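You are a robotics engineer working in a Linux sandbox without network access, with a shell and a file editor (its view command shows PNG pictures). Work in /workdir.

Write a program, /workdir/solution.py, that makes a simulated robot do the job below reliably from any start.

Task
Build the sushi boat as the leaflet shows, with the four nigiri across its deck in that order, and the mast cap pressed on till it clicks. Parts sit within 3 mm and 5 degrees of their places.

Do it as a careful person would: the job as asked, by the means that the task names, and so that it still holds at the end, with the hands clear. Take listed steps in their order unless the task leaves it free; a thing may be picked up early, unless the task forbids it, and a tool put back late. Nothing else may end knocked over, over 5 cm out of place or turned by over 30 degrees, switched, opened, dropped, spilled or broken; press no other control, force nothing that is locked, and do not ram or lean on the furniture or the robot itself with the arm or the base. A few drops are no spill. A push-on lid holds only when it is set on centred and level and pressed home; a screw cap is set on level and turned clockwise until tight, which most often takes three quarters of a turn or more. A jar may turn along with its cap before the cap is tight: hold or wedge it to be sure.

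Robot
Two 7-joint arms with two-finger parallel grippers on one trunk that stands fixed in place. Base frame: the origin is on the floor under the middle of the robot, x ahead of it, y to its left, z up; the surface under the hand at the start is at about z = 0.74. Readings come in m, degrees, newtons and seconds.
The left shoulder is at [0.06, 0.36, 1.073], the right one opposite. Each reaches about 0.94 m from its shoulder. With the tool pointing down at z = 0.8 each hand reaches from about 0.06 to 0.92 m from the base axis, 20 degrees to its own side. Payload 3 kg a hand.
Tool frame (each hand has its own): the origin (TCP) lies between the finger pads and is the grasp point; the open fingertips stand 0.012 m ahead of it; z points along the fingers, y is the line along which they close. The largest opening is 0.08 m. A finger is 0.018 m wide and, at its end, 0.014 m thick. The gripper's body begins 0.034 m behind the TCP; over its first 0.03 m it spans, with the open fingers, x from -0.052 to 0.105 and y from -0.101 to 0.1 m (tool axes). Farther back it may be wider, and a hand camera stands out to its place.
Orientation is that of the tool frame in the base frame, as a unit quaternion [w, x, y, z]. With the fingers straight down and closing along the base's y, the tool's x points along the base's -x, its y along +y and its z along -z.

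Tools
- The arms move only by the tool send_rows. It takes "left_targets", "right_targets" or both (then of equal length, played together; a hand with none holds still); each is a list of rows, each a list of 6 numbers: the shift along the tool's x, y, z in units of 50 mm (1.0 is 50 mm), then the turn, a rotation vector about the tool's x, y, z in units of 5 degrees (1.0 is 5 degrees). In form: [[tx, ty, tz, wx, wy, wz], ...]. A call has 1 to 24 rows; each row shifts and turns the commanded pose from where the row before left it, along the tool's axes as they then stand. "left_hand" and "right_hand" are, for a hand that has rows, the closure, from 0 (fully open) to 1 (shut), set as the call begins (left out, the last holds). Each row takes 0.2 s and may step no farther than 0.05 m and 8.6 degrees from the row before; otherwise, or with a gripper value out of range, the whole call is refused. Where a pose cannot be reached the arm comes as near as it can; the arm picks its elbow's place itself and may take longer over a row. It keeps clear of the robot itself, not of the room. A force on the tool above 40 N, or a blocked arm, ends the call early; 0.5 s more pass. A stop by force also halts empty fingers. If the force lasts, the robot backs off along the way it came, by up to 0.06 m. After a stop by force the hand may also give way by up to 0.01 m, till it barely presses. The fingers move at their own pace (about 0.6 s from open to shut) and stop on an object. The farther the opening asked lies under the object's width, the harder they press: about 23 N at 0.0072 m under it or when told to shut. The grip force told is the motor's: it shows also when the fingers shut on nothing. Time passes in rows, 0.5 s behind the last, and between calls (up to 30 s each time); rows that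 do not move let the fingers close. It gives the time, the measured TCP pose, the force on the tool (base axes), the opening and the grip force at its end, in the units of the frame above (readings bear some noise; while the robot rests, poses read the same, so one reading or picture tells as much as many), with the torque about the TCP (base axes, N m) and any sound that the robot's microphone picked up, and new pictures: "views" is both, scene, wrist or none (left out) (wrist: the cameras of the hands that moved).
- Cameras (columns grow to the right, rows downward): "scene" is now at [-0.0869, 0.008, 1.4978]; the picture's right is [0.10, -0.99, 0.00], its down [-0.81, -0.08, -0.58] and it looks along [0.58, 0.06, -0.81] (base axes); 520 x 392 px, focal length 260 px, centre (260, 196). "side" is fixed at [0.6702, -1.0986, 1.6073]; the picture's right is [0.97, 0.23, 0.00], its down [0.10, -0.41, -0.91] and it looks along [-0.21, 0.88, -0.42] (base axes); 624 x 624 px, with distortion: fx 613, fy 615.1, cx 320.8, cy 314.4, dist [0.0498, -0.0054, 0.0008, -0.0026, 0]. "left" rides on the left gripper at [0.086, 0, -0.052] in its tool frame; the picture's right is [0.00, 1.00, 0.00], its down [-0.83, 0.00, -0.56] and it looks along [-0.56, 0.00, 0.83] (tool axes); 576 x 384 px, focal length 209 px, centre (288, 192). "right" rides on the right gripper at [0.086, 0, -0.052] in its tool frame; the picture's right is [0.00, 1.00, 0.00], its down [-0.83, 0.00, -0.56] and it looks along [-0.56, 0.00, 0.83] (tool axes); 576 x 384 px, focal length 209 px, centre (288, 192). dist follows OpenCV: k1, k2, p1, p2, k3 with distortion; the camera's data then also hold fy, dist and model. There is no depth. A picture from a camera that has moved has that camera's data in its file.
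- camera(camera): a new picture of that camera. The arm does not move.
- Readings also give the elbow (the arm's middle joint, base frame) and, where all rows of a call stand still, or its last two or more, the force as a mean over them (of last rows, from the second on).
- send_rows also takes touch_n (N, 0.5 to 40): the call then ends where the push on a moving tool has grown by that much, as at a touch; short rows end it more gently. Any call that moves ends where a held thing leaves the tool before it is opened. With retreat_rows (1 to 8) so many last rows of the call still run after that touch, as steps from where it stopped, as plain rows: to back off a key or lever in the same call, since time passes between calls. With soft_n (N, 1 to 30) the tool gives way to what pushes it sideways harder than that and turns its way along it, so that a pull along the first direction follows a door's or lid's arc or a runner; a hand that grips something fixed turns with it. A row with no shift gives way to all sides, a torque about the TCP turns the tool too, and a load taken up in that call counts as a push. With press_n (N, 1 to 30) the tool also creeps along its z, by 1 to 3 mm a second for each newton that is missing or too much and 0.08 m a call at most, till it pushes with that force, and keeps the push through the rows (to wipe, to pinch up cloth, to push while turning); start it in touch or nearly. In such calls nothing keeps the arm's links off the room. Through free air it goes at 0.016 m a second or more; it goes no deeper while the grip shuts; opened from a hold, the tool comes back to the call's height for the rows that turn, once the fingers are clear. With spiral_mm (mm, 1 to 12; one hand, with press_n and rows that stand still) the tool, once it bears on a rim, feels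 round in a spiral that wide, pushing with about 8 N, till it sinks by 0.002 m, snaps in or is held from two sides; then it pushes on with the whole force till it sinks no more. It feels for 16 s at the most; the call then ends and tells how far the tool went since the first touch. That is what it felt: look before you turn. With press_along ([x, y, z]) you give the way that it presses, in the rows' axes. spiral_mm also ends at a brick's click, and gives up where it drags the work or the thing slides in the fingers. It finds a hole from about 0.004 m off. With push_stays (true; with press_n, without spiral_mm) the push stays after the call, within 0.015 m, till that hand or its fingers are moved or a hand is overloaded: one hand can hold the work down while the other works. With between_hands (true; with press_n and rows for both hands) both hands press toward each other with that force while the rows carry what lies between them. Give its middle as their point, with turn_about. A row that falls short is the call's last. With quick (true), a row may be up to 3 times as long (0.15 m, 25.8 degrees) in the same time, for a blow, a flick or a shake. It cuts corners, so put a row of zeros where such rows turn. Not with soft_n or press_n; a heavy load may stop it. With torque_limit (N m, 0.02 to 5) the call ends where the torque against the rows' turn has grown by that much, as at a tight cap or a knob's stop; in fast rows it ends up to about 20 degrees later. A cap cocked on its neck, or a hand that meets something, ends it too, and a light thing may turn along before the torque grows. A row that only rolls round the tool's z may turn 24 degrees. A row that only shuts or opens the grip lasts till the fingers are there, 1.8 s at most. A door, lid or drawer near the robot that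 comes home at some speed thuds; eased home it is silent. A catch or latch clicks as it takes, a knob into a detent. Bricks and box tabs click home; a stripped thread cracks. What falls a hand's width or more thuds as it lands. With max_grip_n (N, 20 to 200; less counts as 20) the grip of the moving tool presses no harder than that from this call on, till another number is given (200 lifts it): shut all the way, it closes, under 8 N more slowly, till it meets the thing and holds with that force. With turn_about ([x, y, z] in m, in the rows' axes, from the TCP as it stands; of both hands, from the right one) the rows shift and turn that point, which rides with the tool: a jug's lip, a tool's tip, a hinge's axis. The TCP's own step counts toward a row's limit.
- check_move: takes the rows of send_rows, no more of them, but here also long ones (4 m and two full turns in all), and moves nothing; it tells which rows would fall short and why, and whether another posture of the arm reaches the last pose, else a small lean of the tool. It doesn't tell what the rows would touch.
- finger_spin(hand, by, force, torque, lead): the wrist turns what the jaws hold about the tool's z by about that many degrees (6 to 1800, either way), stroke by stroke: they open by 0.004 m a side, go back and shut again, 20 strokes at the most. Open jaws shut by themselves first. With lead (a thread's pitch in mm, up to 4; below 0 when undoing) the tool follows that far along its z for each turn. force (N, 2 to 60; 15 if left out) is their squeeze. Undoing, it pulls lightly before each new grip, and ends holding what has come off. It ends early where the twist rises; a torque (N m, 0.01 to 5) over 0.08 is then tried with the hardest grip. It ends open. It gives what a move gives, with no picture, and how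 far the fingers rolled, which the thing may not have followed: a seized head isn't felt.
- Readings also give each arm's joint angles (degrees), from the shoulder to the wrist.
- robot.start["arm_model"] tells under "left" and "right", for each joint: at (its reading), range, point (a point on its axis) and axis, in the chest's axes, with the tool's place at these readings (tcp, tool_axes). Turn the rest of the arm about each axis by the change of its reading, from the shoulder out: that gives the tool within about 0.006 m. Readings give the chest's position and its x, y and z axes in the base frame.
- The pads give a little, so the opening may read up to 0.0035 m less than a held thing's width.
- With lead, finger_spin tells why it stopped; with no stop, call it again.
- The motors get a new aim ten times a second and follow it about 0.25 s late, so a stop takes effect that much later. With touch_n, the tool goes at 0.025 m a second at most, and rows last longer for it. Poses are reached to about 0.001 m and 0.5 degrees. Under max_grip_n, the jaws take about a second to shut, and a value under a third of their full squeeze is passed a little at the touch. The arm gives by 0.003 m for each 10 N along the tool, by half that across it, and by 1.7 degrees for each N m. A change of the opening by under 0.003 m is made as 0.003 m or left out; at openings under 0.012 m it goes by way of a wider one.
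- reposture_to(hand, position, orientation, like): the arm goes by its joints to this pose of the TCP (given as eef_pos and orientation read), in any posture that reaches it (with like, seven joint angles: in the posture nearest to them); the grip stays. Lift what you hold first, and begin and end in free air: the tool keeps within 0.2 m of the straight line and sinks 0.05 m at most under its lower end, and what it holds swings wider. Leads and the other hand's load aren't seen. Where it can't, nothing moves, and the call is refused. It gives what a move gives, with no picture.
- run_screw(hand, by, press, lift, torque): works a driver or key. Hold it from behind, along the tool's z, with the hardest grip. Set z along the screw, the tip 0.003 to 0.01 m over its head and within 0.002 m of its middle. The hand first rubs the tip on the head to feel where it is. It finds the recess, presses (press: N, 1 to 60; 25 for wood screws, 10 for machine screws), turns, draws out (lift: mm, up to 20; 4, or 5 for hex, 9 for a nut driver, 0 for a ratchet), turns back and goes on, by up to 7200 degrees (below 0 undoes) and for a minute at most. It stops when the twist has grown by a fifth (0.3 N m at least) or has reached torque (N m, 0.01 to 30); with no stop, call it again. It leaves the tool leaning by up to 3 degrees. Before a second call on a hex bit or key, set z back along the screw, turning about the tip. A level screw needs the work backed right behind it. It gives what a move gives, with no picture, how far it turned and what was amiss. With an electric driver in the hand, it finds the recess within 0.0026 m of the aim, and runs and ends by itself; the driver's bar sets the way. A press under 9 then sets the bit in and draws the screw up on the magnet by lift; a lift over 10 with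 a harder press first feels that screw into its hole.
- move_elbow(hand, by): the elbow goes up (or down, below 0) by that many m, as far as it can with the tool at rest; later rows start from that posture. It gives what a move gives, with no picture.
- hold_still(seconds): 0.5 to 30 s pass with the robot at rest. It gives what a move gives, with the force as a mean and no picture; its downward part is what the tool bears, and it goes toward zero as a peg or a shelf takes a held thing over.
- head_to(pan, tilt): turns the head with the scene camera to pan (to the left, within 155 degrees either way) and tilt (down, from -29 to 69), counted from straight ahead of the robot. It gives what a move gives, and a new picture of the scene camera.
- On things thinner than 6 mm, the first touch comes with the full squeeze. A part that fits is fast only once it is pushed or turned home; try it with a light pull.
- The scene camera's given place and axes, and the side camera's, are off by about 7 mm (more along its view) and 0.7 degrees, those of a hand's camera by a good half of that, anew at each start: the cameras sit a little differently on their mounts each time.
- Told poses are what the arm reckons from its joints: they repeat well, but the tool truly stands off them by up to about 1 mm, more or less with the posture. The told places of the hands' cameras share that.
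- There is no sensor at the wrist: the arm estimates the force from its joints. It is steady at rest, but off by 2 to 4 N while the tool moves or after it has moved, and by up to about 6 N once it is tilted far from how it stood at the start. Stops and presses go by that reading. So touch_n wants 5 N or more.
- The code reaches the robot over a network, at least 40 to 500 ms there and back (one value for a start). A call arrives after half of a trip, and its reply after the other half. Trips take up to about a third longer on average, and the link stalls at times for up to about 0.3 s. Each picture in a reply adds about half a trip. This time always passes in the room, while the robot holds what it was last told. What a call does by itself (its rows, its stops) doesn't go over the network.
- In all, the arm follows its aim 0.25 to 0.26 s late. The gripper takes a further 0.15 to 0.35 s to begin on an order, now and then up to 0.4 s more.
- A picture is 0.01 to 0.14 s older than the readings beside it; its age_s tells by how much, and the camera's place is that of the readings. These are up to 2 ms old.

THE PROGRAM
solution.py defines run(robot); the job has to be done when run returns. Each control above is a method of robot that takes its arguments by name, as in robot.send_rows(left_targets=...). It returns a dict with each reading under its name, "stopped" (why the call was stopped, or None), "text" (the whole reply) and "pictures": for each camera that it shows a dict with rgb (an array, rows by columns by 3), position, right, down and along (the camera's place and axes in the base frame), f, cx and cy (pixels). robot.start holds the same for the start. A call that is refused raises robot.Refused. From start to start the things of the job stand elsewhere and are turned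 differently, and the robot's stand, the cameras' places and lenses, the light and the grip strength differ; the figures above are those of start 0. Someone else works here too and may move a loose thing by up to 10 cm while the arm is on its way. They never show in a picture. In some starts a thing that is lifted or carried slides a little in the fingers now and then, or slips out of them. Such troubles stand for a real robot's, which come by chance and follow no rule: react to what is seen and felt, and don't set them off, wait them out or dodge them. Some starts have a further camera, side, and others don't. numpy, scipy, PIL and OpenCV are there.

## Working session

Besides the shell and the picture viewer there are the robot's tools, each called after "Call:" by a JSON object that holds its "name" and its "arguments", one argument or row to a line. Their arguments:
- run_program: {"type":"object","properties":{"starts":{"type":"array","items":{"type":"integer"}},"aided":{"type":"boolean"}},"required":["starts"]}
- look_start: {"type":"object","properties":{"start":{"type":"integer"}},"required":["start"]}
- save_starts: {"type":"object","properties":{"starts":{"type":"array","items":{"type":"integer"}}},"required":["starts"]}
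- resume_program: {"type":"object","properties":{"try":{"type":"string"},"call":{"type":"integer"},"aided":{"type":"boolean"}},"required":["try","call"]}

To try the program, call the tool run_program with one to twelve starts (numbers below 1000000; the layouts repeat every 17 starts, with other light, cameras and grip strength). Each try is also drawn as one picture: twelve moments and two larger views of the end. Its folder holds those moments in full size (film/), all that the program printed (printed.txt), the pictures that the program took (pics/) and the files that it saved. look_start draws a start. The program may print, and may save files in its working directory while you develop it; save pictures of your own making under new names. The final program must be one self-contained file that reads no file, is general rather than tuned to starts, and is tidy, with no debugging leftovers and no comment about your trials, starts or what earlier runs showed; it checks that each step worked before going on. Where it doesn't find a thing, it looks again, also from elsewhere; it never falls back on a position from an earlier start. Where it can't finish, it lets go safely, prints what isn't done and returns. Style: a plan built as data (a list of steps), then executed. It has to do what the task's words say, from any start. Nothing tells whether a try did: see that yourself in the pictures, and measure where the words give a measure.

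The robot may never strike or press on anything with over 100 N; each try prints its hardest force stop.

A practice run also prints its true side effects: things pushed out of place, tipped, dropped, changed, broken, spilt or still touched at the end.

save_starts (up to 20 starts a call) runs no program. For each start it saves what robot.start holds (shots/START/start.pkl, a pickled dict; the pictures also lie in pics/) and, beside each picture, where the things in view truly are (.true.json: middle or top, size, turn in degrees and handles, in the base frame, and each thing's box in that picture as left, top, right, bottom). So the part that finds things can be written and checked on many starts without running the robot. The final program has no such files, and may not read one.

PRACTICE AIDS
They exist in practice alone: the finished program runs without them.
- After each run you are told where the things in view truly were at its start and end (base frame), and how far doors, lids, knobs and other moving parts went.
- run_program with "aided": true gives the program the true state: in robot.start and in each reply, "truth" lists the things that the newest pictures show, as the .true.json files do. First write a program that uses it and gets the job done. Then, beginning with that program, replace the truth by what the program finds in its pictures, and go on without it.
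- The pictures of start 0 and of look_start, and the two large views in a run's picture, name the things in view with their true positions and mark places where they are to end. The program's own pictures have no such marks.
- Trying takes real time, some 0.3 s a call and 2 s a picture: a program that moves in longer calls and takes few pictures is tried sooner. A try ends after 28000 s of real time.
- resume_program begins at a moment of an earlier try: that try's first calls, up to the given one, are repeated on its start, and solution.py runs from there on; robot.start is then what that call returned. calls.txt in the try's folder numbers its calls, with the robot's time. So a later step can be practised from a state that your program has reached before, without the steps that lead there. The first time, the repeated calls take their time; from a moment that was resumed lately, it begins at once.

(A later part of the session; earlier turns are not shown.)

View /workdir/v/d.png

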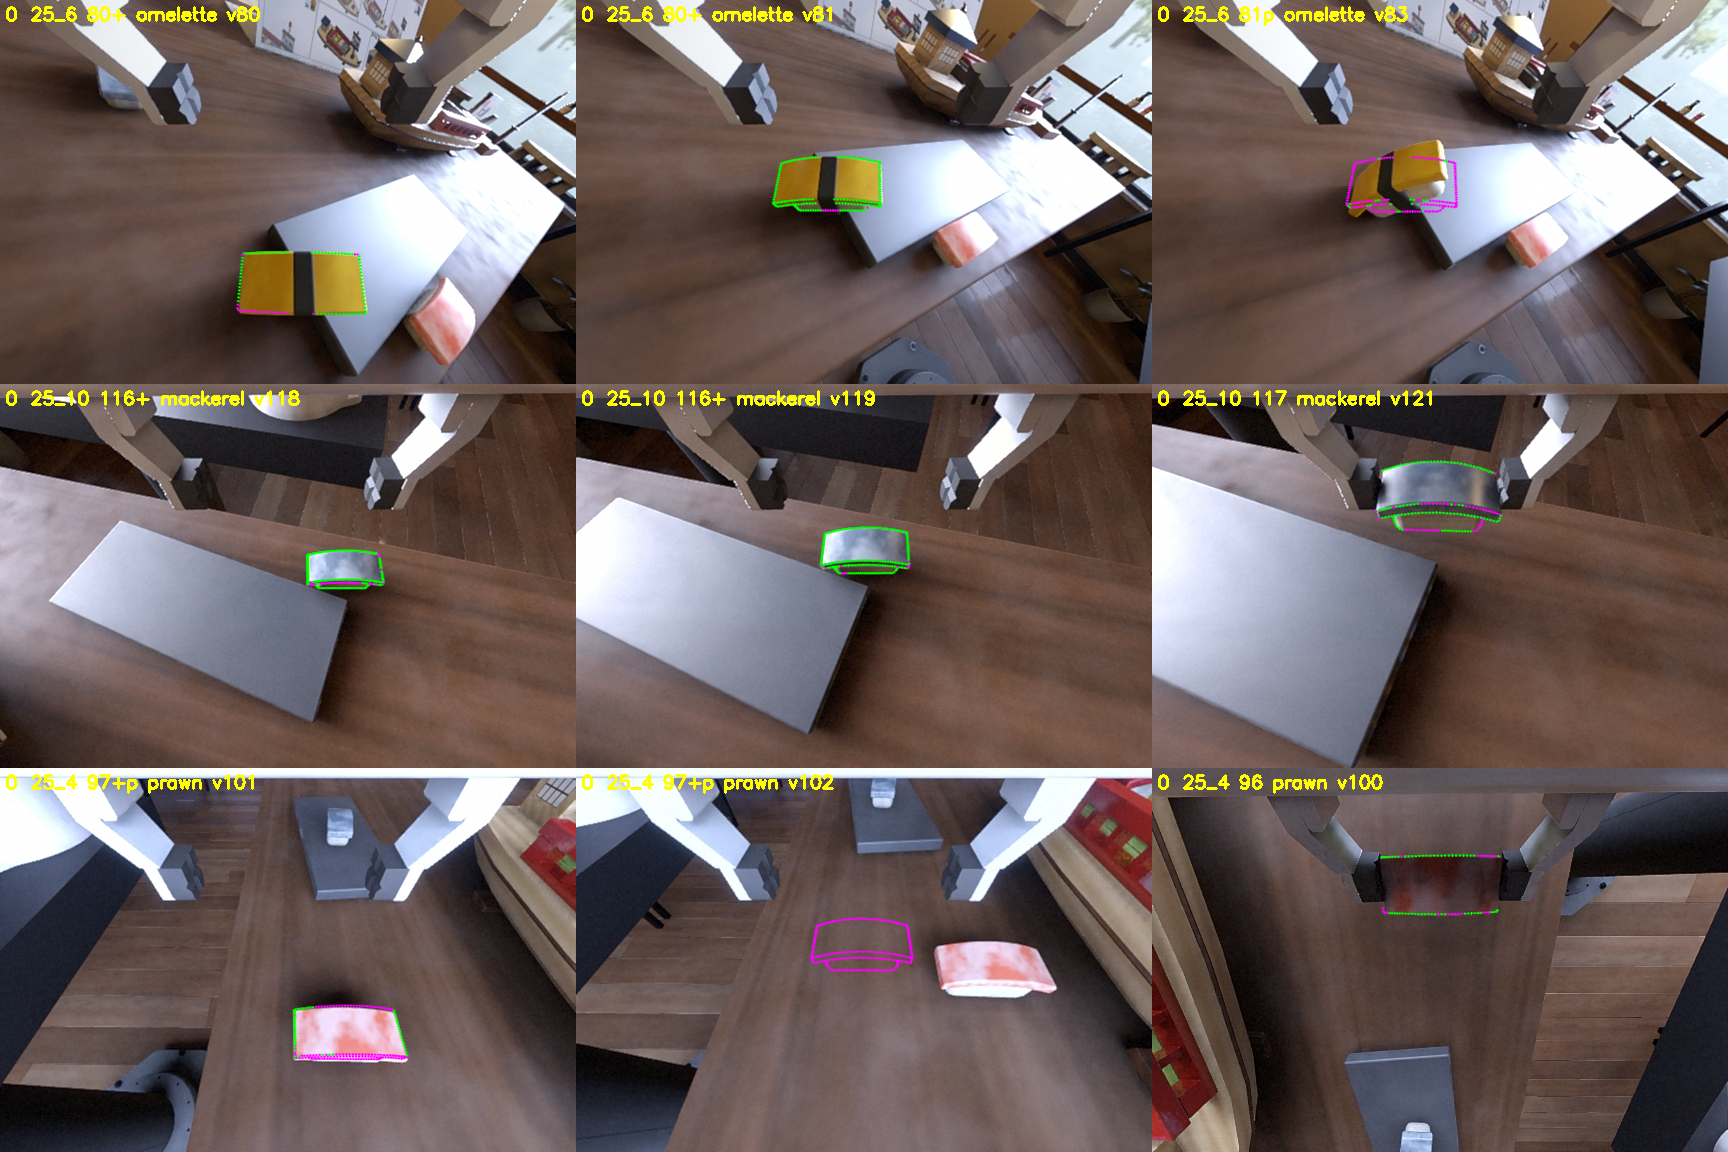

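```bash
cd /workdir && L=runs/025_start8/log.txt; sed -n '/GRASP mast/,/IN PLACE mast/p;/APPROACH cap/,$p' $L | cut -c1-150 | sed 's/stopped in row . (right hand): //' | grep -v RECOVER; sed -n '/APPROACH roof/,/moved: roof/p' $L | cut -c1-150
```

```text
1009.9 GRASP mast
1023.4  #155 mast held 0.86>0.84  [0.2 0.1 0.0 -0.0 -0.0 0.1] err[-0.0 -1.9 -0.3] yaw0.0 tilt1/0
1023.4   gap7.9 force38.3 in hand [-1.1 -0.1 -0.2 0.0 0.0 -0.0] bias [-1.7 0.2 1.1 0.2 1.2 -0.0]
1023.4 INSERT mast call 568
1034.3  #156 mast held 0.76>0.79  [0.1 0.0 -0.2 -0.2 -0.0 0.0] err[-0.9 -0.6 0.0] yaw0.3 tilt0/0
1034.3  #157 hull  0.63>0.83  [1.2 -0.6 0.4 -0.1 0.2 0.1] err[0.3 -1.1 0.5] yaw0.3 tilt0/0
1040.0  #158 mast held 0.77>0.79  [0.6 0.1 -0.4 -0.1 -0.1 0.1] err[-0.4 -1.1 0.3] yaw-0.2 tilt0/0
1040.0  #159 hull  0.87>0.87  [0.1 0.0 0.4 -0.1 0.2 -0.0] err[0.5 -1.1 0.5] yaw0.2 tilt0/0
1045.9  #160 mast held 0.70>0.76  [-0.3 0.0 0.0 -0.2 0.5 0.2] err[-0.5 -0.6 -0.2] yaw0.2 tilt0/0
1045.9  #161 hull  0.90>0.89  [0.1 -0.0 0.6 -0.0 0.2 -0.0] err[0.6 -1.1 0.6] yaw0.2 tilt0/0
1053.0   stop: stopped in row 7 (left hand): the force on the tool changed  heard None F [-1.4 1.1 0.6]
1053.9  #162 mast held 0.75>0.78  [0.3 0.1 -0.3 -0.1 0.0 0.0] err[-0.7 -0.5 0.1] yaw0.4 tilt0/0
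1055.8   stop: stopped in row 5 (left hand): the force on the tool changed  heard None F [-0.3 0.6 0.5]
1056.7  #163 mast held 0.72>0.73  [-0.3 0.1 0.0 -0.1 0.0 0.2] err[-0.9 -1.2 0.3] yaw0.3 tilt0/0
1058.7 PRINT Setback: the mast did not go home
1060.9 INSERT mast call 591
1066.3  #164 mast held 0.77>0.77  [0.3 0.1 -0.3 -0.1 -0.4 0.1] err[-1.0 -0.7 0.1] yaw0.3 tilt1/1
1066.3  #165 hull  0.80>0.80  [-0.2 0.1 0.8 -0.1 0.0 0.0] err[0.3 -1.0 0.8] yaw0.2 tilt0/0
1072.3  #166 mast held 0.79>0.80  [0.3 0.1 -0.3 -0.1 -0.4 0.1] err[-0.4 -0.3 0.2] yaw0.2 tilt1/0
1072.3  #167 hull  0.83>0.85  [0.1 0.0 0.8 -0.0 0.1 0.0] err[0.4 -0.9 0.8] yaw0.2 tilt0/0
1078.1  #168 mast held 0.68>0.71  [-2.2 0.1 0.8 -0.1 1.1 0.1] err[-0.4 -1.1 -0.7] yaw0.1 tilt0/0
1078.1  #169 hull  0.86>0.87  [0.0 -0.1 0.8 -0.0 0.0 -0.0] err[0.4 -1.0 0.8] yaw0.2 tilt0/0
1088.6  #170 mast held 0.73>0.75  [-0.4 0.1 0.1 -0.1 -0.2 0.3] err[-0.3 -0.3 -0.7] yaw0.2 tilt0/0
1088.6 RELEASE mast F [-2.1 1.9 5.4]
1098.3  #171 hull  0.83>0.83  [0.0 -0.2 0.5 -0.1 0.2 0.0] err[0.4 -1.2 0.5] yaw0.2 tilt0/0
1098.3  #172 mast  0.65>0.75  [-0.6 -0.3 -0.7 0.1 -0.3 1.6] err[0.6 -0.6 0.1] yaw1.9 tilt0/0
1098.3 IN PLACE mast
1177.3 APPROACH cap left cost0.0 w18 open36 lean6 [-4.3 0.0 15.2] call 655
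1197.2  #188 spot cap 2 views ratio0.90 sup0.57 moved1 err[-0.9 -1.3 -0.1] yaw-4.0 tilt84/85
1197.2 APPROACH cap left cost3.0 w18 open24 lean6 [4.5 0.0 14.0] call 661
1220.5  #189 spot cap 2 views ratio0.84 sup0.48 moved1 err[-0.5 -0.7 -0.6] yaw44.8 tilt85/85
1220.5 GRASP cap
1236.8  #190 cap held 0.23>0.24  [-0.8 0.1 0.3 -0.0 -0.1 -0.0] err[-0.0 -1.1 -0.7] yaw2.0 tilt85/85
1236.8   gap16.8 force38.0 in hand [0.1 -0.0 -0.2 0.0 -0.0 0.0] bias [-0.0 0.1 -0.1 -0.0 -1.7 -0.0]
1236.8 INSERT cap call 676
1248.2  #191 cap held 0.33>0.40  [0.2 -0.1 -0.2 0.0 -0.4 0.1] err[0.2 -0.4 -0.3] yaw-0.4 tilt0/4
1248.2  #192 hull  0.65>0.78  [-1.4 -0.4 0.0 0.0 0.0 -0.1] err[-0.6 -1.1 0.0] yaw0.2 tilt0/0
1248.2  #193 mast  0.47>0.55  [-0.6 0.6 0.0 0.1 0.3 -0.0] err[-0.7 -1.9 0.3] yaw0.2 tilt0/0
1253.8  #194 cap held 0.33>0.41  [-0.3 0.0 0.1 -0.0 0.3 -0.1] err[0.9 -0.2 -0.3] yaw0.1 tilt1/4
1253.8  #195 hull  0.79>0.81  [0.3 -0.0 0.0 0.0 0.0 0.3] err[-0.3 -1.1 0.0] yaw0.5 tilt0/0
1253.8  #196 mast  0.51>0.50  [0.1 -0.0 0.0 -0.1 -0.0 -0.0] err[-1.0 -1.9 0.3] yaw0.5 tilt0/0
1259.5  #197 cap held 0.41>0.45  [-0.5 0.2 0.2 -0.0 -0.7 -0.1] err[-0.2 -0.3 -0.7] yaw-0.2 tilt1/4
1259.5  #198 hull  0.81>0.81  [0.0 0.0 0.0 0.0 0.0 0.0] err[-0.3 -1.1 0.0] yaw0.5 tilt0/0
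1259.5  #199 mast  0.50>0.50  [-0.0 -0.0 0.0 -0.0 0.0 -0.0] err[-1.0 -1.9 0.3] yaw0.5 tilt0/0
1266.1   stop: stopped in row 5 (left hand): the force on the tool changed  heard None F [-3.1 2.0 1.9]
1267.0  #200 cap held 0.40>0.43  [-0.5 0.1 0.2 -0.0 -0.4 -0.1] err[0.8 -0.8 -0.7] yaw-0.3 tilt0/4
1268.5   stop: stopped in row 3 (left hand): the force on the tool changed  heard None F [-3.2 1.6 0.6]
1269.4  #201 cap held 0.36>0.42  [-0.5 0.1 0.2 -0.0 -0.1 -0.1] err[0.9 -0.3 -0.6] yaw0.2 tilt1/4
1271.1 PRINT Setback: the cap did not go home
1273.4 INSERT cap call 699
1279.4  #202 cap held 0.35>0.37  [-0.3 -0.0 0.0 0.0 0.4 0.1] err[0.0 -1.1 0.2] yaw0.2 tilt1/4
1279.4  #203 hull  0.61>0.62  [-0.1 0.1 0.0 0.0 0.0 -0.4] err[-0.4 -1.0 0.0] yaw0.1 tilt0/0
1279.4  #204 mast  0.56>0.64  [-0.1 0.2 0.0 -0.0 0.0 -0.0] err[-0.4 -0.7 0.3] yaw0.1 tilt0/0
1285.0  #205 cap held 0.31>0.45  [-0.2 -0.1 -0.1 0.0 1.1 -0.0] err[0.2 -0.7 -0.5] yaw0.3 tilt0/4
1285.0  #206 hull  0.62>0.62  [-0.0 0.0 0.0 0.0 0.0 -0.0] err[-0.4 -1.0 0.0] yaw0.1 tilt0/0
1285.0  #207 mast  0.54>0.53  [-0.1 0.0 0.0 -0.0 -0.1 -0.0] err[-0.5 -0.6 0.3] yaw0.1 tilt0/0
1290.7  #208 cap held 0.40>0.44  [-0.6 0.2 0.3 -0.0 -0.4 -0.1] err[0.4 -0.7 -0.6] yaw0.3 tilt1/4
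1290.7  #209 hull  0.62>0.62  [-0.0 -0.0 0.0 0.0 0.0 -0.0] err[-0.4 -1.0 0.0] yaw0.1 tilt0/0
1290.7  #210 mast  0.50>0.50  [-0.0 0.0 0.0 0.0 -0.0 -0.0] err[-0.5 -0.6 0.3] yaw0.1 tilt0/0
1299.1  #211 cap held 0.36>0.44  [-0.4 0.1 0.2 -0.0 -0.1 -0.1] err[0.3 -0.5 -0.3] yaw0.1 tilt0/4
1299.1 RELEASE cap F [-0.5 2.3 3.9]
1308.6  #212 hull  0.78>0.75  [0.7 -0.6 -0.0 -0.0 0.0 0.5] err[0.3 -1.6 -0.0] yaw0.6 tilt0/0
1308.6  #213 mast  0.59>0.61  [0.2 0.2 0.0 0.1 0.1 -0.0] err[-0.6 -0.9 0.3] yaw0.6 tilt0/0
1308.6  #214 cap  0.35>0.51  [-0.4 0.2 -0.0 0.2 0.3 0.1] err[-0.3 -1.8 0.3] yaw-34.3 tilt1/0
1308.6 IN PLACE cap
1320.3  #215 hull  0.82>0.89  [0.4 1.1 0.8 -0.0 -0.0 -0.3] err[0.7 -0.5 0.8] yaw0.3 tilt0/0
1320.3  #216 mast  0.64>0.66  [0.4 0.2 0.0 0.2 -0.1 0.0] err[0.8 0.4 1.0] yaw0.3 tilt0/0
1331.9 press 12.0 [634.2 219.3 990.9] 
1334.6 press 18.0 [634.7 219.4 990.7] 
1337.3   stop: None heard snap F [-1.3 1.2 24.1]
1337.3 press 24.0 [635.3 218.8 989.2] snap
 525.0 APPROACH roof left cost0.0 w54 open72 lean0 [0.0 0.0 13.3] call 282
 543.2  #85 spot roof 2 views ratio1.05 sup0.62 moved1 err[1.4 -0.5 0.8] yaw-0.6 tilt0/0
 543.2 GRASP roof
 553.7   stop: stopped in row 7 (left hand): the force on the tool changed  heard None F [-0.9 2.1 0.1]
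 553.7 PRINT Setback: a finger met something at the roof
 553.7 RECOVER
 556.0 APPROACH roof left cost0.0 w54 open72 lean0 [0.0 0.0 13.3] call 295
 561.0 TRUTH cabin roof moved [48.0 31.0 0.0]
 563.7  #86 spot roof 2 views ratio0.55 sup0.67 moved57 err[0.7 -0.5 0.5] yaw-0.0 tilt0/0
 563.7 PRINT moved: roof 57 at 563.7
 563.7 APPROACH roof left cost0.0 w54 open72 lean0 [0.0 0.0 13.3] call 300
 573.2  #87 spot roof 2 views ratio0.96 sup0.64 moved0 err[0.6 -0.4 0.5] yaw-0.1 tilt0/0
 573.2 GRASP roof
 589.9  #88 roof held 0.72>0.72  [-0.1 0.0 0.0 0.1 0.0 -0.0] err[0.6 -0.4 -0.2] yaw-0.1 tilt0/0
 589.9   gap53.3 force37.7 in hand [0.1 0.0 0.3 0.0 0.0 0.0] bias [-0.2 0.2 0.2 0.5 0.1 0.3]
 589.9 INSERT roof call 314
 602.6  #89 roof held 0.12>0.82 SLID [-0.1 -0.1 2.5 -0.6 -0.5 -0.4] err[0.2 -1.1 2.3] yaw0.2 tilt0/0 now err[0.2 -1.1 -0.1] yaw0.6 tilt1/0
 602.6  #90 hull  0.79>0.79  [0.0 0.2 -0.1 -0.0 -0.1 0.0] err[0.3 -1.8 -0.1] yaw0.2 tilt0/0
 605.3  #91 roof held 0.82>0.82  [-0.0 -0.0 -0.0 -0.0 0.0 -0.1] err[-0.7 -0.6 0.4] yaw0.2 tilt0/1
 605.3  #92 hull  0.76>0.77  [-0.1 0.3 -0.0 -0.2 -0.3 0.1] err[0.2 -1.5 0.1] yaw0.2 tilt0/0
 611.0  #93 roof held 0.82>0.82  [0.1 -0.1 -0.1 -0.1 0.1 -0.1] err[-0.7 -0.9 -0.0] yaw0.1 tilt0/1
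 611.0  #94 hull  0.73>0.77  [0.0 0.1 -0.0 -0.3 -0.3 -0.0] err[0.3 -1.5 0.2] yaw0.2 tilt0/0
 618.0  #95 roof held 0.83>0.82  [0.2 -0.1 -0.1 -0.1 0.2 -0.1] err[-0.6 -0.3 -0.1] yaw0.2 tilt0/1
 618.0 RELEASE roof F [-2.4 2.2 4.0]
 627.4  #96 hull  0.86>0.86  [0.0 -0.5 -0.1 -0.1 -0.1 -0.0] err[0.3 -1.9 0.0] yaw0.2 tilt0/0
 627.4  #97 roof  0.72>0.69  [0.4 -0.0 -0.0 -0.8 -0.4 -0.2] err[-0.3 -1.4 0.8] yaw-0.0 tilt1/0
 627.4 IN PLACE roof
 627.4 APPROACH tuna left cost0.0 w60 open78 lean0 [-0.0 0.0 17.3] call 337
 644.5  #98 spot tuna 2 views ratio0.67 sup0.73 moved1 err[0.6 -1.1 0.2] yaw0.1 tilt1/0
 644.5 GRASP tuna
 661.2   squeezed 57.6/2.7
 665.0  #99 tuna held 0.81>0.86  [-0.7 0.2 0.4 0.0 0.0 -0.1] err[0.3 -0.6 0.3] yaw0.5 tilt1/0
 665.0   gap57.6 force3.8 in hand [-0.1 -0.3 0.8 0.0 0.0 0.0] bias [-1.2 0.1 0.5 0.1 -0.2 0.0]
 665.0 INSERT tuna call 354
 679.8  #100 tuna held 0.85>0.82  [1.1 -0.1 -0.6 -0.1 0.3 0.2] err[-0.1 -1.1 0.5] yaw1.1 tilt0/1
 679.8  #101 hull  0.67>0.79  [0.0 -0.1 -0.3 0.0 -0.0 0.1] err[0.3 -2.0 -0.3] yaw0.3 tilt0/0
 685.5  #102 tuna held 0.79>0.76  [0.0 -0.3 -0.2 -0.1 -0.2 0.3] err[-0.0 -0.7 -0.2] yaw0.4 tilt0/1
 685.5  #103 hull  0.82>0.84  [0.1 0.1 -0.4 -0.1 -0.1 -0.1] err[0.5 -1.9 -0.3] yaw0.2 tilt0/0
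 691.2  #104 tuna held 0.77>0.75  [0.9 -0.3 -0.5 -0.2 0.1 0.1] err[0.0 -0.6 -0.5] yaw1.1 tilt0/1
 691.2  #105 hull  0.86>0.85  [-0.1 -0.1 -0.3 -0.1 -0.0 0.0] err[0.4 -2.0 -0.3] yaw0.3 tilt0/0
 698.5  #106 tuna held 0.51>0.76  [-0.3 -0.1 -0.3 -0.3 0.4 0.2] err[-0.4 -1.3 -0.4] yaw0.5 tilt0/0
 698.5 RELEASE tuna F [-1.5 1.0 1.7]
 708.0  #107 hull  0.99>0.99  [-0.1 0.1 -0.2 -0.0 -0.1 0.0] err[0.3 -1.9 -0.2] yaw0.3 tilt0/0
 708.0  #108 tuna  0.47>0.90  [0.3 -0.8 -0.3 2.0 0.1 -0.0] err[0.1 -1.4 -0.7] yaw0.3 tilt2/0
 708.0 IN PLACE tuna
 708.0 APPROACH omelette left cost0.0 w60 open78 lean0 [-0.0 0.0 17.3] call 379
 719.0  #109 spot omelette 2 views ratio0.37 sup0.75 moved1 err[0.4 -1.0 0.4] yaw-0.2 tilt0/0
 719.0 GRASP omelette
 735.1   squeezed 57.6/3.1
 738.7  #110 omelette held 0.68>0.71  [-0.6 0.2 0.2 0.1 -0.4 -0.0] err[1.0 -0.9 0.9] yaw0.0 tilt0/0
 738.7   gap57.6 force2.7 in hand [0.2 0.2 -0.1 -0.0 -0.0 -0.0] bias [-0.8 0.2 0.6 0.3 0.2 -0.3]
 738.7 INSERT omelette call 396
 751.2  #111 omelette held 0.64>0.66  [0.7 0.5 -0.4 0.1 -0.2 -0.2] err[-0.4 -1.0 0.5] yaw0.3 tilt0/0
 751.2  #112 hull  0.98>0.98  [0.1 0.3 -0.3 -0.1 -0.0 0.0] err[0.3 -1.5 -0.2] yaw0.3 tilt0/0
 753.9  #113 omelette held 0.60>0.62  [-0.8 0.2 0.4 0.0 0.1 0.1] err[0.7 -1.2 0.3] yaw0.3 tilt0/0
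 753.9  #114 hull  0.96>0.96  [0.1 0.1 -0.3 -0.1 -0.1 -0.1] err[0.4 -1.5 -0.2] yaw0.3 tilt0/0
 756.6  #115 omelette held 0.71>0.72  [-0.5 0.3 0.1 0.2 -0.4 0.1] err[-0.4 -1.2 -0.1] yaw0.2 tilt0/0
 756.6  #116 hull  0.95>0.95  [-0.0 -0.1 -0.3 -0.1 0.0 0.0] err[0.4 -1.6 -0.2] yaw0.3 tilt0/0
 764.8  #117 omelette held 0.71>0.80  [-1.7 -0.1 0.5 -0.3 -0.6 0.1] err[0.7 -1.4 0.4] yaw0.3 tilt0/0
 764.8 RELEASE omelette F [-0.9 0.4 2.7]
 774.2  #118 hull  0.99>0.99  [0.0 -0.3 -0.1 -0.1 0.0 0.0] err[0.4 -1.8 -0.0] yaw0.3 tilt0/0
 774.2  #119 omelette  0.64>0.79  [0.7 -0.4 -0.0 0.4 0.5 -0.5] err[0.7 -2.0 -0.0] yaw-0.2 tilt1/0
 774.2 IN PLACE omelette
 774.2 APPROACH prawn left cost2.7 w60 open78 lean10 [1.6 0.0 25.2] call 418
 788.4  #120 spot prawn 2 views ratio1.02 sup0.69 moved1 err[-0.1 -0.1 -0.2] yaw0.9 tilt0/4
 788.4 GRASP prawn
 798.2   stop: stopped in row 4 (left hand): the held thing left the tool;  heard None F [-1.8 0.3 -0.6]
 804.9   squeezed 57.6/2.9
 808.5  #121 prawn held 0.85>0.87  [-0.1 0.0 0.0 0.0 0.1 0.2] err[-0.0 -0.2 0.8] yaw1.2 tilt0/3
 808.5   gap57.6 force2.9 in hand [-0.1 -0.3 -0.5 0.0 0.0 -0.0] bias [-0.4 -0.2 0.5 0.4 3.0 0.1]
 808.5 INSERT prawn call 438
 820.7  #122 prawn held 0.71>0.74  [-0.5 -0.2 0.2 0.2 -0.2 0.5] err[0.3 -1.4 0.6] yaw1.2 tilt0/2
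 820.7  #123 hull  0.91>0.91  [0.0 0.1 -0.2 -0.1 0.1 -0.1] err[0.5 -1.7 -0.1] yaw0.2 tilt0/0
 826.5  #124 prawn held 0.83>0.85  [-0.4 -0.2 0.2 -0.1 -0.5 0.2] err[-0.4 -1.5 0.4] yaw1.1 tilt0/3
 826.5  #125 hull  0.89>0.89  [0.0 0.1 -0.3 -0.2 0.1 0.0] err[0.5 -1.6 -0.1] yaw0.2 tilt0/0
 829.3  #126 prawn held 0.79>0.80  [0.3 -0.2 -0.3 -0.2 -0.1 0.1] err[-0.5 -1.4 0.5] yaw1.2 tilt0/3
 829.3  #127 hull  0.84>0.87  [-0.0 -0.0 -0.3 -0.2 0.1 0.0] err[0.5 -1.6 -0.1] yaw0.3 tilt0/0
 836.5  #128 prawn held 0.58>0.84 SLID [0.2 -0.3 -0.3 -0.4 -1.9 0.5] err[-0.6 -1.5 0.3] yaw0.5 tilt0/1 now err[-0.8 -1.8 0.5] yaw-0.1 tilt2/1
 836.5 RELEASE prawn F [-1.5 1.1 1.9]
 846.0  #129 hull  0.92>0.90  [0.0 0.2 0.1 -0.2 0.0 -0.1] err[0.5 -1.4 0.2] yaw0.2 tilt0/0
 846.0  #130 prawn  0.77>0.83  [0.8 -0.5 0.1 -0.4 -0.3 -0.1] err[0.7 -1.8 0.0] yaw0.1 tilt1/0
 846.0 IN PLACE prawn
 846.0 APPROACH mackerel left cost2.0 w60 open78 lean19 [1.6 0.0 25.2] call 462
 858.4  #131 spot mackerel 2 views ratio1.03 sup0.83 moved2 err[0.4 -0.4 1.5] yaw-0.4 tilt18/20
 858.4 GRASP mackerel
 874.0   squeezed 57.6/3.1
 877.6  #132 mackerel held 0.83>0.88  [-0.2 0.0 0.2 0.2 -0.1 -0.2] err[-0.3 -0.7 0.7] yaw-0.5 tilt18/20
 877.6   gap57.6 force2.8 in hand [1.0 0.4 1.0 -0.0 0.0 -0.0] bias [-1.6 0.0 1.6 0.7 0.9 -0.6]
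 877.6 INSERT mackerel call 479
 887.3  #133 mackerel held 0.78>0.80  [-0.4 -0.1 0.4 0.4 0.2 0.3] err[1.2 -0.8 1.1] yaw0.1 tilt0/2
 887.3  #134 hull  0.81>0.81  [-0.2 -0.1 -0.0 -0.1 -0.0 0.0] err[0.3 -1.6 0.1] yaw0.2 tilt0/0
 890.1  #135 mackerel held 0.72>0.74  [0.0 -0.0 -0.1 0.2 -1.2 0.1] err[0.6 -0.6 1.6] yaw0.1 tilt0/2
 890.1  #136 hull  0.76>0.78  [0.0 0.0 -0.1 -0.2 -0.0 0.0] err[0.3 -1.5 0.1] yaw0.2 tilt0/0
 896.1  #137 mackerel held 0.66>0.71  [0.3 0.0 -0.3 0.1 -1.2 -0.0] err[0.9 -0.1 1.1] yaw0.1 tilt0/2
 896.1  #138 hull  0.73>0.76  [0.0 0.0 -0.1 -0.2 -0.0 0.0] err[0.3 -1.5 0.0] yaw0.2 tilt0/0
 903.4  #139 mackerel held 0.13>0.71 SLID [0.1 0.0 -1.2 -0.8 0.4 0.4] err[0.9 -0.5 0.1] yaw0.4 tilt0/0 now err[1.1 -0.6 1.3] yaw-0.2 tilt1/0
 905.8  #140 mackerel held 0.12>0.73  [0.3 0.1 -1.2 -0.6 0.3 -0.0] err[1.3 -0.9 0.3] yaw-0.7 tilt0/0
 905.8 RELEASE mackerel F [-1.9 0.9 3.3]
 915.2  #141 hull  0.88>0.81  [0.1 0.3 -0.0 -0.1 0.1 0.1] err[0.4 -1.2 0.0] yaw0.4 tilt0/0
 915.2  #142 mackerel  0.32>0.81  [-0.3 -2.4 -0.5 -1.2 0.1 0.2] err[0.6 -2.6 -0.8] yaw-0.5 tilt1/0
 915.2 NOT IN PLACE mackerel
 915.2 APPROACH mackerel right cost1.0 w60 open72 lean1 [-0.0 0.0 17.3] call 504
 933.4  #143 spot mackerel 2 views ratio1.18 sup0.75 moved2 err[-0.4 -1.0 -0.1] yaw-0.7 tilt0/0
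 933.4 GRASP mackerel
 947.0   stop: stopped in row 3 (right hand): the held thing left the tool; heard None F [-0.3 1.5 -0.4]
 953.4   squeezed 57.6/3.7
 957.2  #144 mackerel held 0.82>0.90  [-1.4 0.3 0.7 -0.0 -0.5 -0.1] err[0.1 -1.4 0.5] yaw0.3 tilt0/0
 957.2   gap57.6 force3.5 in hand [0.8 -0.3 -0.6 -0.0 0.0 0.0] bias [-0.5 -0.0 0.5 -0.6 0.3 -0.0]
 957.2 INSERT mackerel call 528
 964.7  #145 mackerel held 0.81>0.88  [-1.2 0.2 0.6 -0.0 -0.4 -0.1] err[-0.3 0.0 -0.3] yaw0.2 tilt0/0
 964.7  #146 hull  0.47>0.83  [-1.0 0.3 -0.5 0.0 0.1 -0.1] err[-0.5 -0.8 -0.5] yaw0.3 tilt0/0
 970.4  #147 mackerel held 0.82>0.89  [-1.4 0.3 0.7 -0.0 -0.6 -0.2] err[-0.3 -0.4 -0.3] yaw0.2 tilt0/0
 970.4  #148 hull  0.92>0.93  [-0.2 -0.1 -0.2 -0.0 0.1 -0.1] err[-0.7 -0.9 -0.2] yaw0.2 tilt0/0
 976.2  #149 mackerel held 0.73>0.79  [0.9 -0.3 -0.5 -0.3 0.6 0.2] err[0.0 -1.3 0.4] yaw0.2 tilt0/0
 976.2  #150 hull  0.95>0.95  [0.0 0.0 -0.2 -0.0 0.1 0.0] err[-0.7 -0.9 -0.2] yaw0.2 tilt0/0
 980.5  #151 mackerel held 0.82>0.81  [-0.5 0.1 0.2 0.0 -0.4 0.1] err[0.2 -0.8 0.2] yaw0.2 tilt0/0
 980.5 RELEASE mackerel F [0.9 1.0 -0.7]
 989.8  #152 hull  0.94>0.89  [-0.2 0.4 -0.4 -0.1 0.1 0.0] err[-0.8 -0.5 -0.3] yaw0.2 tilt0/0
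 989.8  #153 mackerel  0.51>0.82  [-1.2 -0.0 0.1 -1.3 -0.0 -0.3] err[-0.4 -0.5 -0.5] yaw-0.1 tilt1/0
 989.8 IN PLACE mackerel
 989.8 APPROACH mast left cost1.7 w8 open26 lean0 [0.0 0.0 158.0] call 551
1009.9  #154 mast  0.45>0.73  [1.3 -1.2 -0.8 -0.5 0.1 3.2] err[-0.0 -1.6 0.1] yaw3.2 tilt1/0
1009.9 GRASP mast
1023.4  #155 mast held 0.86>0.84  [0.2 0.1 0.0 -0.0 -0.0 0.1] err[-0.0 -1.9 -0.3] yaw0.0 tilt1/0
1023.4   gap7.9 force38.3 in hand [-1.1 -0.1 -0.2 0.0 0.0 -0.0] bias [-1.7 0.2 1.1 0.2 1.2 -0.0]
1023.4 INSERT mast call 568
1034.3  #156 mast held 0.76>0.79  [0.1 0.0 -0.2 -0.2 -0.0 0.0] err[-0.9 -0.6 0.0] yaw0.3 tilt0/0
1034.3  #157 hull  0.63>0.83  [1.2 -0.6 0.4 -0.1 0.2 0.1] err[0.3 -1.1 0.5] yaw0.3 tilt0/0
1040.0  #158 mast held 0.77>0.79  [0.6 0.1 -0.4 -0.1 -0.1 0.1] err[-0.4 -1.1 0.3] yaw-0.2 tilt0/0
1040.0  #159 hull  0.87>0.87  [0.1 0.0 0.4 -0.1 0.2 -0.0] err[0.5 -1.1 0.5] yaw0.2 tilt0/0
1045.9  #160 mast held 0.70>0.76  [-0.3 0.0 0.0 -0.2 0.5 0.2] err[-0.5 -0.6 -0.2] yaw0.2 tilt0/0
1045.9  #161 hull  0.90>0.89  [0.1 -0.0 0.6 -0.0 0.2 -0.0] err[0.6 -1.1 0.6] yaw0.2 tilt0/0
1053.0   stop: stopped in row 7 (left hand): the force on the tool changed  heard None F [-1.4 1.1 0.6]
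1053.9  #162 mast held 0.75>0.78  [0.3 0.1 -0.3 -0.1 0.0 0.0] err[-0.7 -0.5 0.1] yaw0.4 tilt0/0
1055.8   stop: stopped in row 5 (left hand): the force on the tool changed  heard None F [-0.3 0.6 0.5]
1056.7  #163 mast held 0.72>0.73  [-0.3 0.1 0.0 -0.1 0.0 0.2] err[-0.9 -1.2 0.3] yaw0.3 tilt0/0
1058.7 PRINT Setback: the mast did not go home
1058.7 RECOVER
1060.9 INSERT mast call 591
1066.3  #164 mast held 0.77>0.77  [0.3 0.1 -0.3 -0.1 -0.4 0.1] err[-1.0 -0.7 0.1] yaw0.3 tilt1/1
1066.3  #165 hull  0.80>0.80  [-0.2 0.1 0.8 -0.1 0.0 0.0] err[0.3 -1.0 0.8] yaw0.2 tilt0/0
1072.3  #166 mast held 0.79>0.80  [0.3 0.1 -0.3 -0.1 -0.4 0.1] err[-0.4 -0.3 0.2] yaw0.2 tilt1/0
1072.3  #167 hull  0.83>0.85  [0.1 0.0 0.8 -0.0 0.1 0.0] err[0.4 -0.9 0.8] yaw0.2 tilt0/0
1078.1  #168 mast held 0.68>0.71  [-2.2 0.1 0.8 -0.1 1.1 0.1] err[-0.4 -1.1 -0.7] yaw0.1 tilt0/0
1078.1  #169 hull  0.86>0.87  [0.0 -0.1 0.8 -0.0 0.0 -0.0] err[0.4 -1.0 0.8] yaw0.2 tilt0/0
1088.6  #170 mast held 0.73>0.75  [-0.4 0.1 0.1 -0.1 -0.2 0.3] err[-0.3 -0.3 -0.7] yaw0.2 tilt0/0
1088.6 RELEASE mast F [-2.1 1.9 5.4]
1098.3  #171 hull  0.83>0.83  [0.0 -0.2 0.5 -0.1 0.2 0.0] err[0.4 -1.2 0.5] yaw0.2 tilt0/0
1098.3  #172 mast  0.65>0.75  [-0.6 -0.3 -0.7 0.1 -0.3 1.6] err[0.6 -0.6 0.1] yaw1.9 tilt0/0
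1098.3 IN PLACE mast
1098.3 APPROACH sail left cost1.1 w14 open32 lean15 [0.0 0.0 83.0] call 614
1110.6  #173 sail  0.19>0.78  [1.1 -0.1 -0.2 -0.3 0.1 -0.1] err[-0.0 -0.7 0.6] yaw-0.1 tilt0/0
1110.6 GRASP sail
1127.3  #174 sail held 0.75>0.76  [-1.2 0.2 0.5 -0.1 0.1 -0.3] err[0.2 -1.1 0.8] yaw-0.1 tilt1/0
1127.3   gap13.7 force38.0 in hand [-0.3 0.1 -0.1 0.0 0.0 0.0] bias [-1.6 -0.1 0.9 0.7 0.9 -0.0]
1127.3 INSERT sail call 629
1136.3  #175 sail held 0.75>0.87  [1.7 0.1 0.0 0.2 -0.8 -0.0] err[1.1 -0.5 1.1] yaw0.3 tilt0/1
1136.3  #176 hull  0.87>0.90  [0.7 0.5 0.8 -0.0 -0.0 0.0] err[1.1 -0.6 0.8] yaw0.2 tilt0/0
1136.3  #177 mast  0.66>0.73  [-0.1 -0.9 -0.0 -0.0 0.1 0.0] err[1.4 -0.7 1.2] yaw0.2 tilt0/0
1142.2  #178 sail held 0.74>0.89  [1.7 0.1 0.0 0.1 -0.8 0.0] err[1.3 -1.0 1.3] yaw0.0 tilt0/1
1142.2  #179 hull  0.90>0.91  [-0.1 0.0 1.0 -0.0 -0.0 0.0] err[1.0 -0.6 1.0] yaw0.3 tilt0/0
1142.2  #180 mast  0.76>0.74  [-0.0 -0.3 -0.1 -0.0 0.0 0.0] err[1.2 -1.0 1.3] yaw0.3 tilt0/0
1148.4  #181 sail held 0.75>0.87  [1.6 0.1 0.1 0.1 -0.8 -0.1] err[1.0 -1.2 0.7] yaw0.2 tilt0/1
1148.4  #182 hull  0.90>0.91  [-0.0 -0.0 1.1 -0.0 -0.0 0.0] err[1.0 -0.6 1.2] yaw0.3 tilt0/0
1148.4  #183 mast  0.75>0.76  [0.0 0.0 -0.1 -0.0 0.0 0.0] err[1.2 -1.0 1.4] yaw0.3 tilt0/0
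1167.9  #184 sail held 0.74>0.78  [-0.3 0.1 -0.3 -0.2 -0.7 -0.1] err[0.7 -1.2 0.8] yaw0.3 tilt0/1
1167.9 RELEASE sail F [-1.2 0.9 4.3]
1177.3  #185 hull  0.70>0.71  [-0.1 -0.1 0.5 -0.0 0.0 -0.0] err[0.9 -0.7 0.5] yaw0.3 tilt0/0
1177.3  #186 mast  0.23>0.33 REJECTED [-0.2 0.4 -0.0 -0.0 0.0 0.0] err[1.0 -1.8 0.8] yaw0.3 tilt0/0
1177.3  #187 sail  0.26>0.72  [-0.7 1.0 -0.2 -0.3 -0.1 0.1] err[0.6 -1.1 0.1] yaw0.3 tilt0/0
1177.3 IN PLACE sail
1177.3 APPROACH cap left cost0.0 w18 open36 lean6 [-4.3 0.0 15.2] call 655
1197.2  #188 spot cap 2 views ratio0.90 sup0.57 moved1 err[-0.9 -1.3 -0.1] yaw-4.0 tilt84/85
1197.2 APPROACH cap left cost3.0 w18 open24 lean6 [4.5 0.0 14.0] call 661
1220.5  #189 spot cap 2 views ratio0.84 sup0.48 moved1 err[-0.5 -0.7 -0.6] yaw44.8 tilt85/85
1220.5 GRASP cap
1236.8  #190 cap held 0.23>0.24  [-0.8 0.1 0.3 -0.0 -0.1 -0.0] err[-0.0 -1.1 -0.7] yaw2.0 tilt85/85
1236.8   gap16.8 force38.0 in hand [0.1 -0.0 -0.2 0.0 -0.0 0.0] bias [-0.0 0.1 -0.1 -0.0 -1.7 -0.0]
1236.8 INSERT cap call 676
1248.2  #191 cap held 0.33>0.40  [0.2 -0.1 -0.2 0.0 -0.4 0.1] err[0.2 -0.4 -0.3] yaw-0.4 tilt0/4
1248.2  #192 hull  0.65>0.78  [-1.4 -0.4 0.0 0.0 0.0 -0.1] err[-0.6 -1.1 0.0] yaw0.2 tilt0/0
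1248.2  #193 mast  0.47>0.55  [-0.6 0.6 0.0 0.1 0.3 -0.0] err[-0.7 -1.9 0.3] yaw0.2 tilt0/0
1253.8  #194 cap held 0.33>0.41  [-0.3 0.0 0.1 -0.0 0.3 -0.1] err[0.9 -0.2 -0.3] yaw0.1 tilt1/4
1253.8  #195 hull  0.79>0.81  [0.3 -0.0 0.0 0.0 0.0 0.3] err[-0.3 -1.1 0.0] yaw0.5 tilt0/0
1253.8  #196 mast  0.51>0.50  [0.1 -0.0 0.0 -0.1 -0.0 -0.0] err[-1.0 -1.9 0.3] yaw0.5 tilt0/0
1259.5  #197 cap held 0.41>0.45  [-0.5 0.2 0.2 -0.0 -0.7 -0.1] err[-0.2 -0.3 -0.7] yaw-0.2 tilt1/4
1259.5  #198 hull  0.81>0.81  [0.0 0.0 0.0 0.0 0.0 0.0] err[-0.3 -1.1 0.0] yaw0.5 tilt0/0
1259.5  #199 mast  0.50>0.50  [-0.0 -0.0 0.0 -0.0 0.0 -0.0] err[-1.0 -1.9 0.3] yaw0.5 tilt0/0
1266.1   stop: stopped in row 5 (left hand): the force on the tool changed  heard None F [-3.1 2.0 1.9]
1267.0  #200 cap held 0.40>0.43  [-0.5 0.1 0.2 -0.0 -0.4 -0.1] err[0.8 -0.8 -0.7] yaw-0.3 tilt0/4
1268.5   stop: stopped in row 3 (left hand): the force on the tool changed  heard None F [-3.2 1.6 0.6]
1269.4  #201 cap held 0.36>0.42  [-0.5 0.1 0.2 -0.0 -0.1 -0.1] err[0.9 -0.3 -0.6] yaw0.2 tilt1/4
1271.1 PRINT Setback: the cap did not go home
1271.1 RECOVER
1273.4 INSERT cap call 699
1279.4  #202 cap held 0.35>0.37  [-0.3 -0.0 0.0 0.0 0.4 0.1] err[0.0 -1.1 0.2] yaw0.2 tilt1/4
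1279.4  #203 hull  0.61>0.62  [-0.1 0.1 0.0 0.0 0.0 -0.4] err[-0.4 -1.0 0.0] yaw0.1 tilt0/0
1279.4  #204 mast  0.56>0.64  [-0.1 0.2 0.0 -0.0 0.0 -0.0] err[-0.4 -0.7 0.3] yaw0.1 tilt0/0
1285.0  #205 cap held 0.31>0.45  [-0.2 -0.1 -0.1 0.0 1.1 -0.0] err[0.2 -0.7 -0.5] yaw0.3 tilt0/4
1285.0  #206 hull  0.62>0.62  [-0.0 0.0 0.0 0.0 0.0 -0.0] err[-0.4 -1.0 0.0] yaw0.1 tilt0/0
1285.0  #207 mast  0.54>0.53  [-0.1 0.0 0.0 -0.0 -0.1 -0.0] err[-0.5 -0.6 0.3] yaw0.1 tilt0/0
1290.7  #208 cap held 0.40>0.44  [-0.6 0.2 0.3 -0.0 -0.4 -0.1] err[0.4 -0.7 -0.6] yaw0.3 tilt1/4
1290.7  #209 hull  0.62>0.62  [-0.0 -0.0 0.0 0.0 0.0 -0.0] err[-0.4 -1.0 0.0] yaw0.1 tilt0/0
1290.7  #210 mast  0.50>0.50  [-0.0 0.0 0.0 0.0 -0.0 -0.0] err[-0.5 -0.6 0.3] yaw0.1 tilt0/0
1299.1  #211 cap held 0.36>0.44  [-0.4 0.1 0.2 -0.0 -0.1 -0.1] err[0.3 -0.5 -0.3] yaw0.1 tilt0/4
1299.1 RELEASE cap F [-0.5 2.3 3.9]
1308.6  #212 hull  0.78>0.75  [0.7 -0.6 -0.0 -0.0 0.0 0.5] err[0.3 -1.6 -0.0] yaw0.6 tilt0/0
1308.6  #213 mast  0.59>0.61  [0.2 0.2 0.0 0.1 0.1 -0.0] err[-0.6 -0.9 0.3] yaw0.6 tilt0/0
1308.6  #214 cap  0.35>0.51  [-0.4 0.2 -0.0 0.2 0.3 0.1] err[-0.3 -1.8 0.3] yaw-34.3 tilt1/0
1308.6 IN PLACE cap
1320.3  #215 hull  0.82>0.89  [0.4 1.1 0.8 -0.0 -0.0 -0.3] err[0.7 -0.5 0.8] yaw0.3 tilt0/0
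1320.3  #216 mast  0.64>0.66  [0.4 0.2 0.0 0.2 -0.1 0.0] err[0.8 0.4 1.0] yaw0.3 tilt0/0
1331.9 press 12.0 [634.2 219.3 990.9] 
1334.6 press 18.0 [634.7 219.4 990.7] 
1337.3   stop: None heard snap F [-1.3 1.2 24.1]
1337.3 press 24.0 [635.3 218.8 989.2] snap
```

```bash
cd /workdir && cat src/d_chain.py | sed -n 1,90p; head -30 dev/p1.py
```

```text
# ---------------------------------------------------------------- kinematics

class Chain:
    """Forward and inverse kinematics of one arm, for many postures at once."""

    def __init__(self, model, chest):
        self.zero = np.array(model['at']) * DEG
        self.low, self.high = np.array(model['range']).T * DEG
        self.points = apply(chest, model['point'])
        self.axes = unit(np.array(model['axis']) @ chest[:3, :3].T)
        self.tool = chest @ from_axes(model['tcp'], model['tool_axes'])
        self.cross = np.array([np.cross(np.eye(3), axis) for axis in self.axes])

    def forward(self, joints):
        """Tool poses, and the points and axes of the joints."""
        angles = np.atleast_2d(joints) - self.zero
        count = len(angles)
        frame = np.tile(np.eye(4), (count, 1, 1))
        step = frame.copy()
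        points, axes = np.empty((count, 7, 3)), np.empty((count, 7, 3))
        sines, versines = np.sin(angles), 1 - np.cos(angles)
        for j, (point, axis, cross) in enumerate(zip(self.points, self.axes, self.cross)):
            points[:, j] = frame[:, :3, :3] @ point + frame[:, :3, 3]
            axes[:, j] = frame[:, :3, :3] @ axis
            step[:, :3, :3] = (np.eye(3) + sines[:, j, None, None] * cross
                               + versines[:, j, None, None] * (cross @ cross))
            step[:, :3, 3] = point - step[:, :3, :3] @ point
            frame = frame @ step
        return frame @ self.tool, points, axes

    def solve(self, targets, seeds, relax=0.3, rounds=40):
        """Postures near the seeds that reach the targets, and whether they do."""
        joints = np.array(seeds, float)
        for i in range(rounds + 1):
            tools, points, axes = self.forward(joints)
            twist = Rotation.from_matrix(targets[:, :3, :3] @ tools[:, :3, :3].transpose(0, 2, 1))
            error = np.c_[targets[:, :3, 3] - tools[:, :3, 3], 0.3 * twist.as_rotvec()]
            if i == rounds:
                break
            levers = np.cross(axes, tools[:, None, :3, 3] - points)
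            jacobian = np.concatenate([levers, 0.3 * axes], axis=2).transpose(0, 2, 1)
            wish = -relax * self.strain_slope(joints) * (i < rounds - 10)
            error = error - (jacobian @ wish[..., None])[..., 0]
            square = jacobian @ jacobian.transpose(0, 2, 1) + 2e-4 * np.eye(6)
            step = wish + (jacobian.transpose(0, 2, 1) @ np.linalg.solve(square, error[..., None]))[..., 0]
            step /= np.maximum(1, np.abs(step).max(axis=1, keepdims=True) / 0.35)
            joints = np.clip(joints + step, self.low + 4 * DEG, self.high - 4 * DEG)
        return joints, np.linalg.norm(error, axis=1) < 0.5 * MM

    def excess(self, joints):
        """How far each joint is inside the last part of its range (signed)."""
        margin = np.array([30, 20, 30, 25, 30, 25, 30]) * DEG
        low = self.low + margin + np.array([0, 0, 0, 20, 0, 20, 0]) * DEG
        return joints - np.clip(joints, low, self.high - margin)

    def strain_slope(self, joints):
        slope = self.excess(joints)
        slope[:, 2] += 0.4 * joints[:, 2]
        return slope

    def strain(self, joints):
        """A cost that is low with the elbow up and all joints well inside their ranges."""
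        return 6 * (self.excess(joints) ** 2).sum(axis=1) + 0.4 * joints[:, 2] ** 2 + 0.1 * joints[:, 4] ** 2

    def postures(self, targets):
        """The easiest posture for each target and its strain (inf where there is none)."""
        targets = np.array(targets)
        reach = targets[:, :3, 3] - self.points[0]
        bearing = np.arctan2(reach[:, 1], reach[:, 0]) * self.axes[0, 2]
        postures, strains = np.zeros((len(targets), 7)), np.full(len(targets), np.inf)
        for twist in (0, -1, 1):
            index = np.flatnonzero(strains > 4)
            if len(index):
                seeds = np.tile(np.array([-40 * twist, 20, 40 * twist, 115, 70 * twist, 50, 0]) * DEG, (3, len(index), 1))
                seeds[..., 0] += bearing[index]
                seeds[..., 6] = np.array([[-150], [-45], [60]]) * DEG
                joints, reached = self.solve(np.tile(targets[index], (3, 1, 1)), seeds.reshape(-1, 7))
                for k, posture, strain in zip(np.tile(index, 3)[reached], joints[reached], self.strain(joints[reached])):
                    if strain < strains[k]:
                        postures[k], strains[k] = posture, strain
        return postures, strains
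exec(open('/workdir/dev/lib.py').read())
class R: pass
SEATS=[('deck','hull',shift(z=-.012)),('railing','hull',shift(y=PIN_Y*MM)),('other railing','hull',shift(y=-PIN_Y*MM)),('cabin','hull',shift(PEG*MM)),('roof','cabin',shift(z=.038))]+[(n,'hull',shift(x*MM)) for n,x in zip(NIGIRI,(-69,-23,23,69))]+[('mast','hull',shift(.16,0,-.012)),('sail','mast',shift(z=.08)),('cap','mast',shift(z=.1735))]
def setup(s):
    D=pickle.load(open(f'/workdir/data/s{s}.pkl','rb')); r=R(); r.start=D['start']; F=pickle.load(open(f'/workdir/data/found{s}.pk','rb'))
    arms=[Arm(r,h) for h in('left','right')]; S=Scene()
    for n,p in F['poses'].items(): S[n].pose=p
    c=S['cap']; c.pose=levelled(c)
    S.mark_ground(); return S,arms
def lean(h): return '%.0f'%(np.arccos(-h.tool[2,2])/DEG)
if __name__=='__main__':
  for s in map(int,sys.argv[1:]):
    S,arms=setup(s); out=f'{s:2d} '; t0=time.time(); P0={n:t.pose for n,t in S.things.items()}
    for n,b,seat in SEATS:
        t=S[n]; goal=S[b].pose@seat; out+=n[:4]+':'
        for k in range(4):
            c,a,l=choose(S,t,goal,arms)
            if not a:
                S0=setup(s)[0]; c,a,l=choose(S0,S0[n],goal,arms,False); out+='NONE! early:%.0f'%c+(f'({lean(a)},{a.cost:.1f})' if a else ''); break
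            out+=f'{a.arm.side[0]}{c:.0f}'+(f'({lean(a)},{lean(l)})' if lean(l)!='0' else '')
            if apart(l.pose,goal)[0]<1e-4: break
            t.pose=levelled(t.at(l.pose)); out+='w%.0f>'%(a.grip.width/MM)
        out+=' '; t.pose=goal
    print(out,'%.0fs'%(time.time()-t0),flush=True)
```

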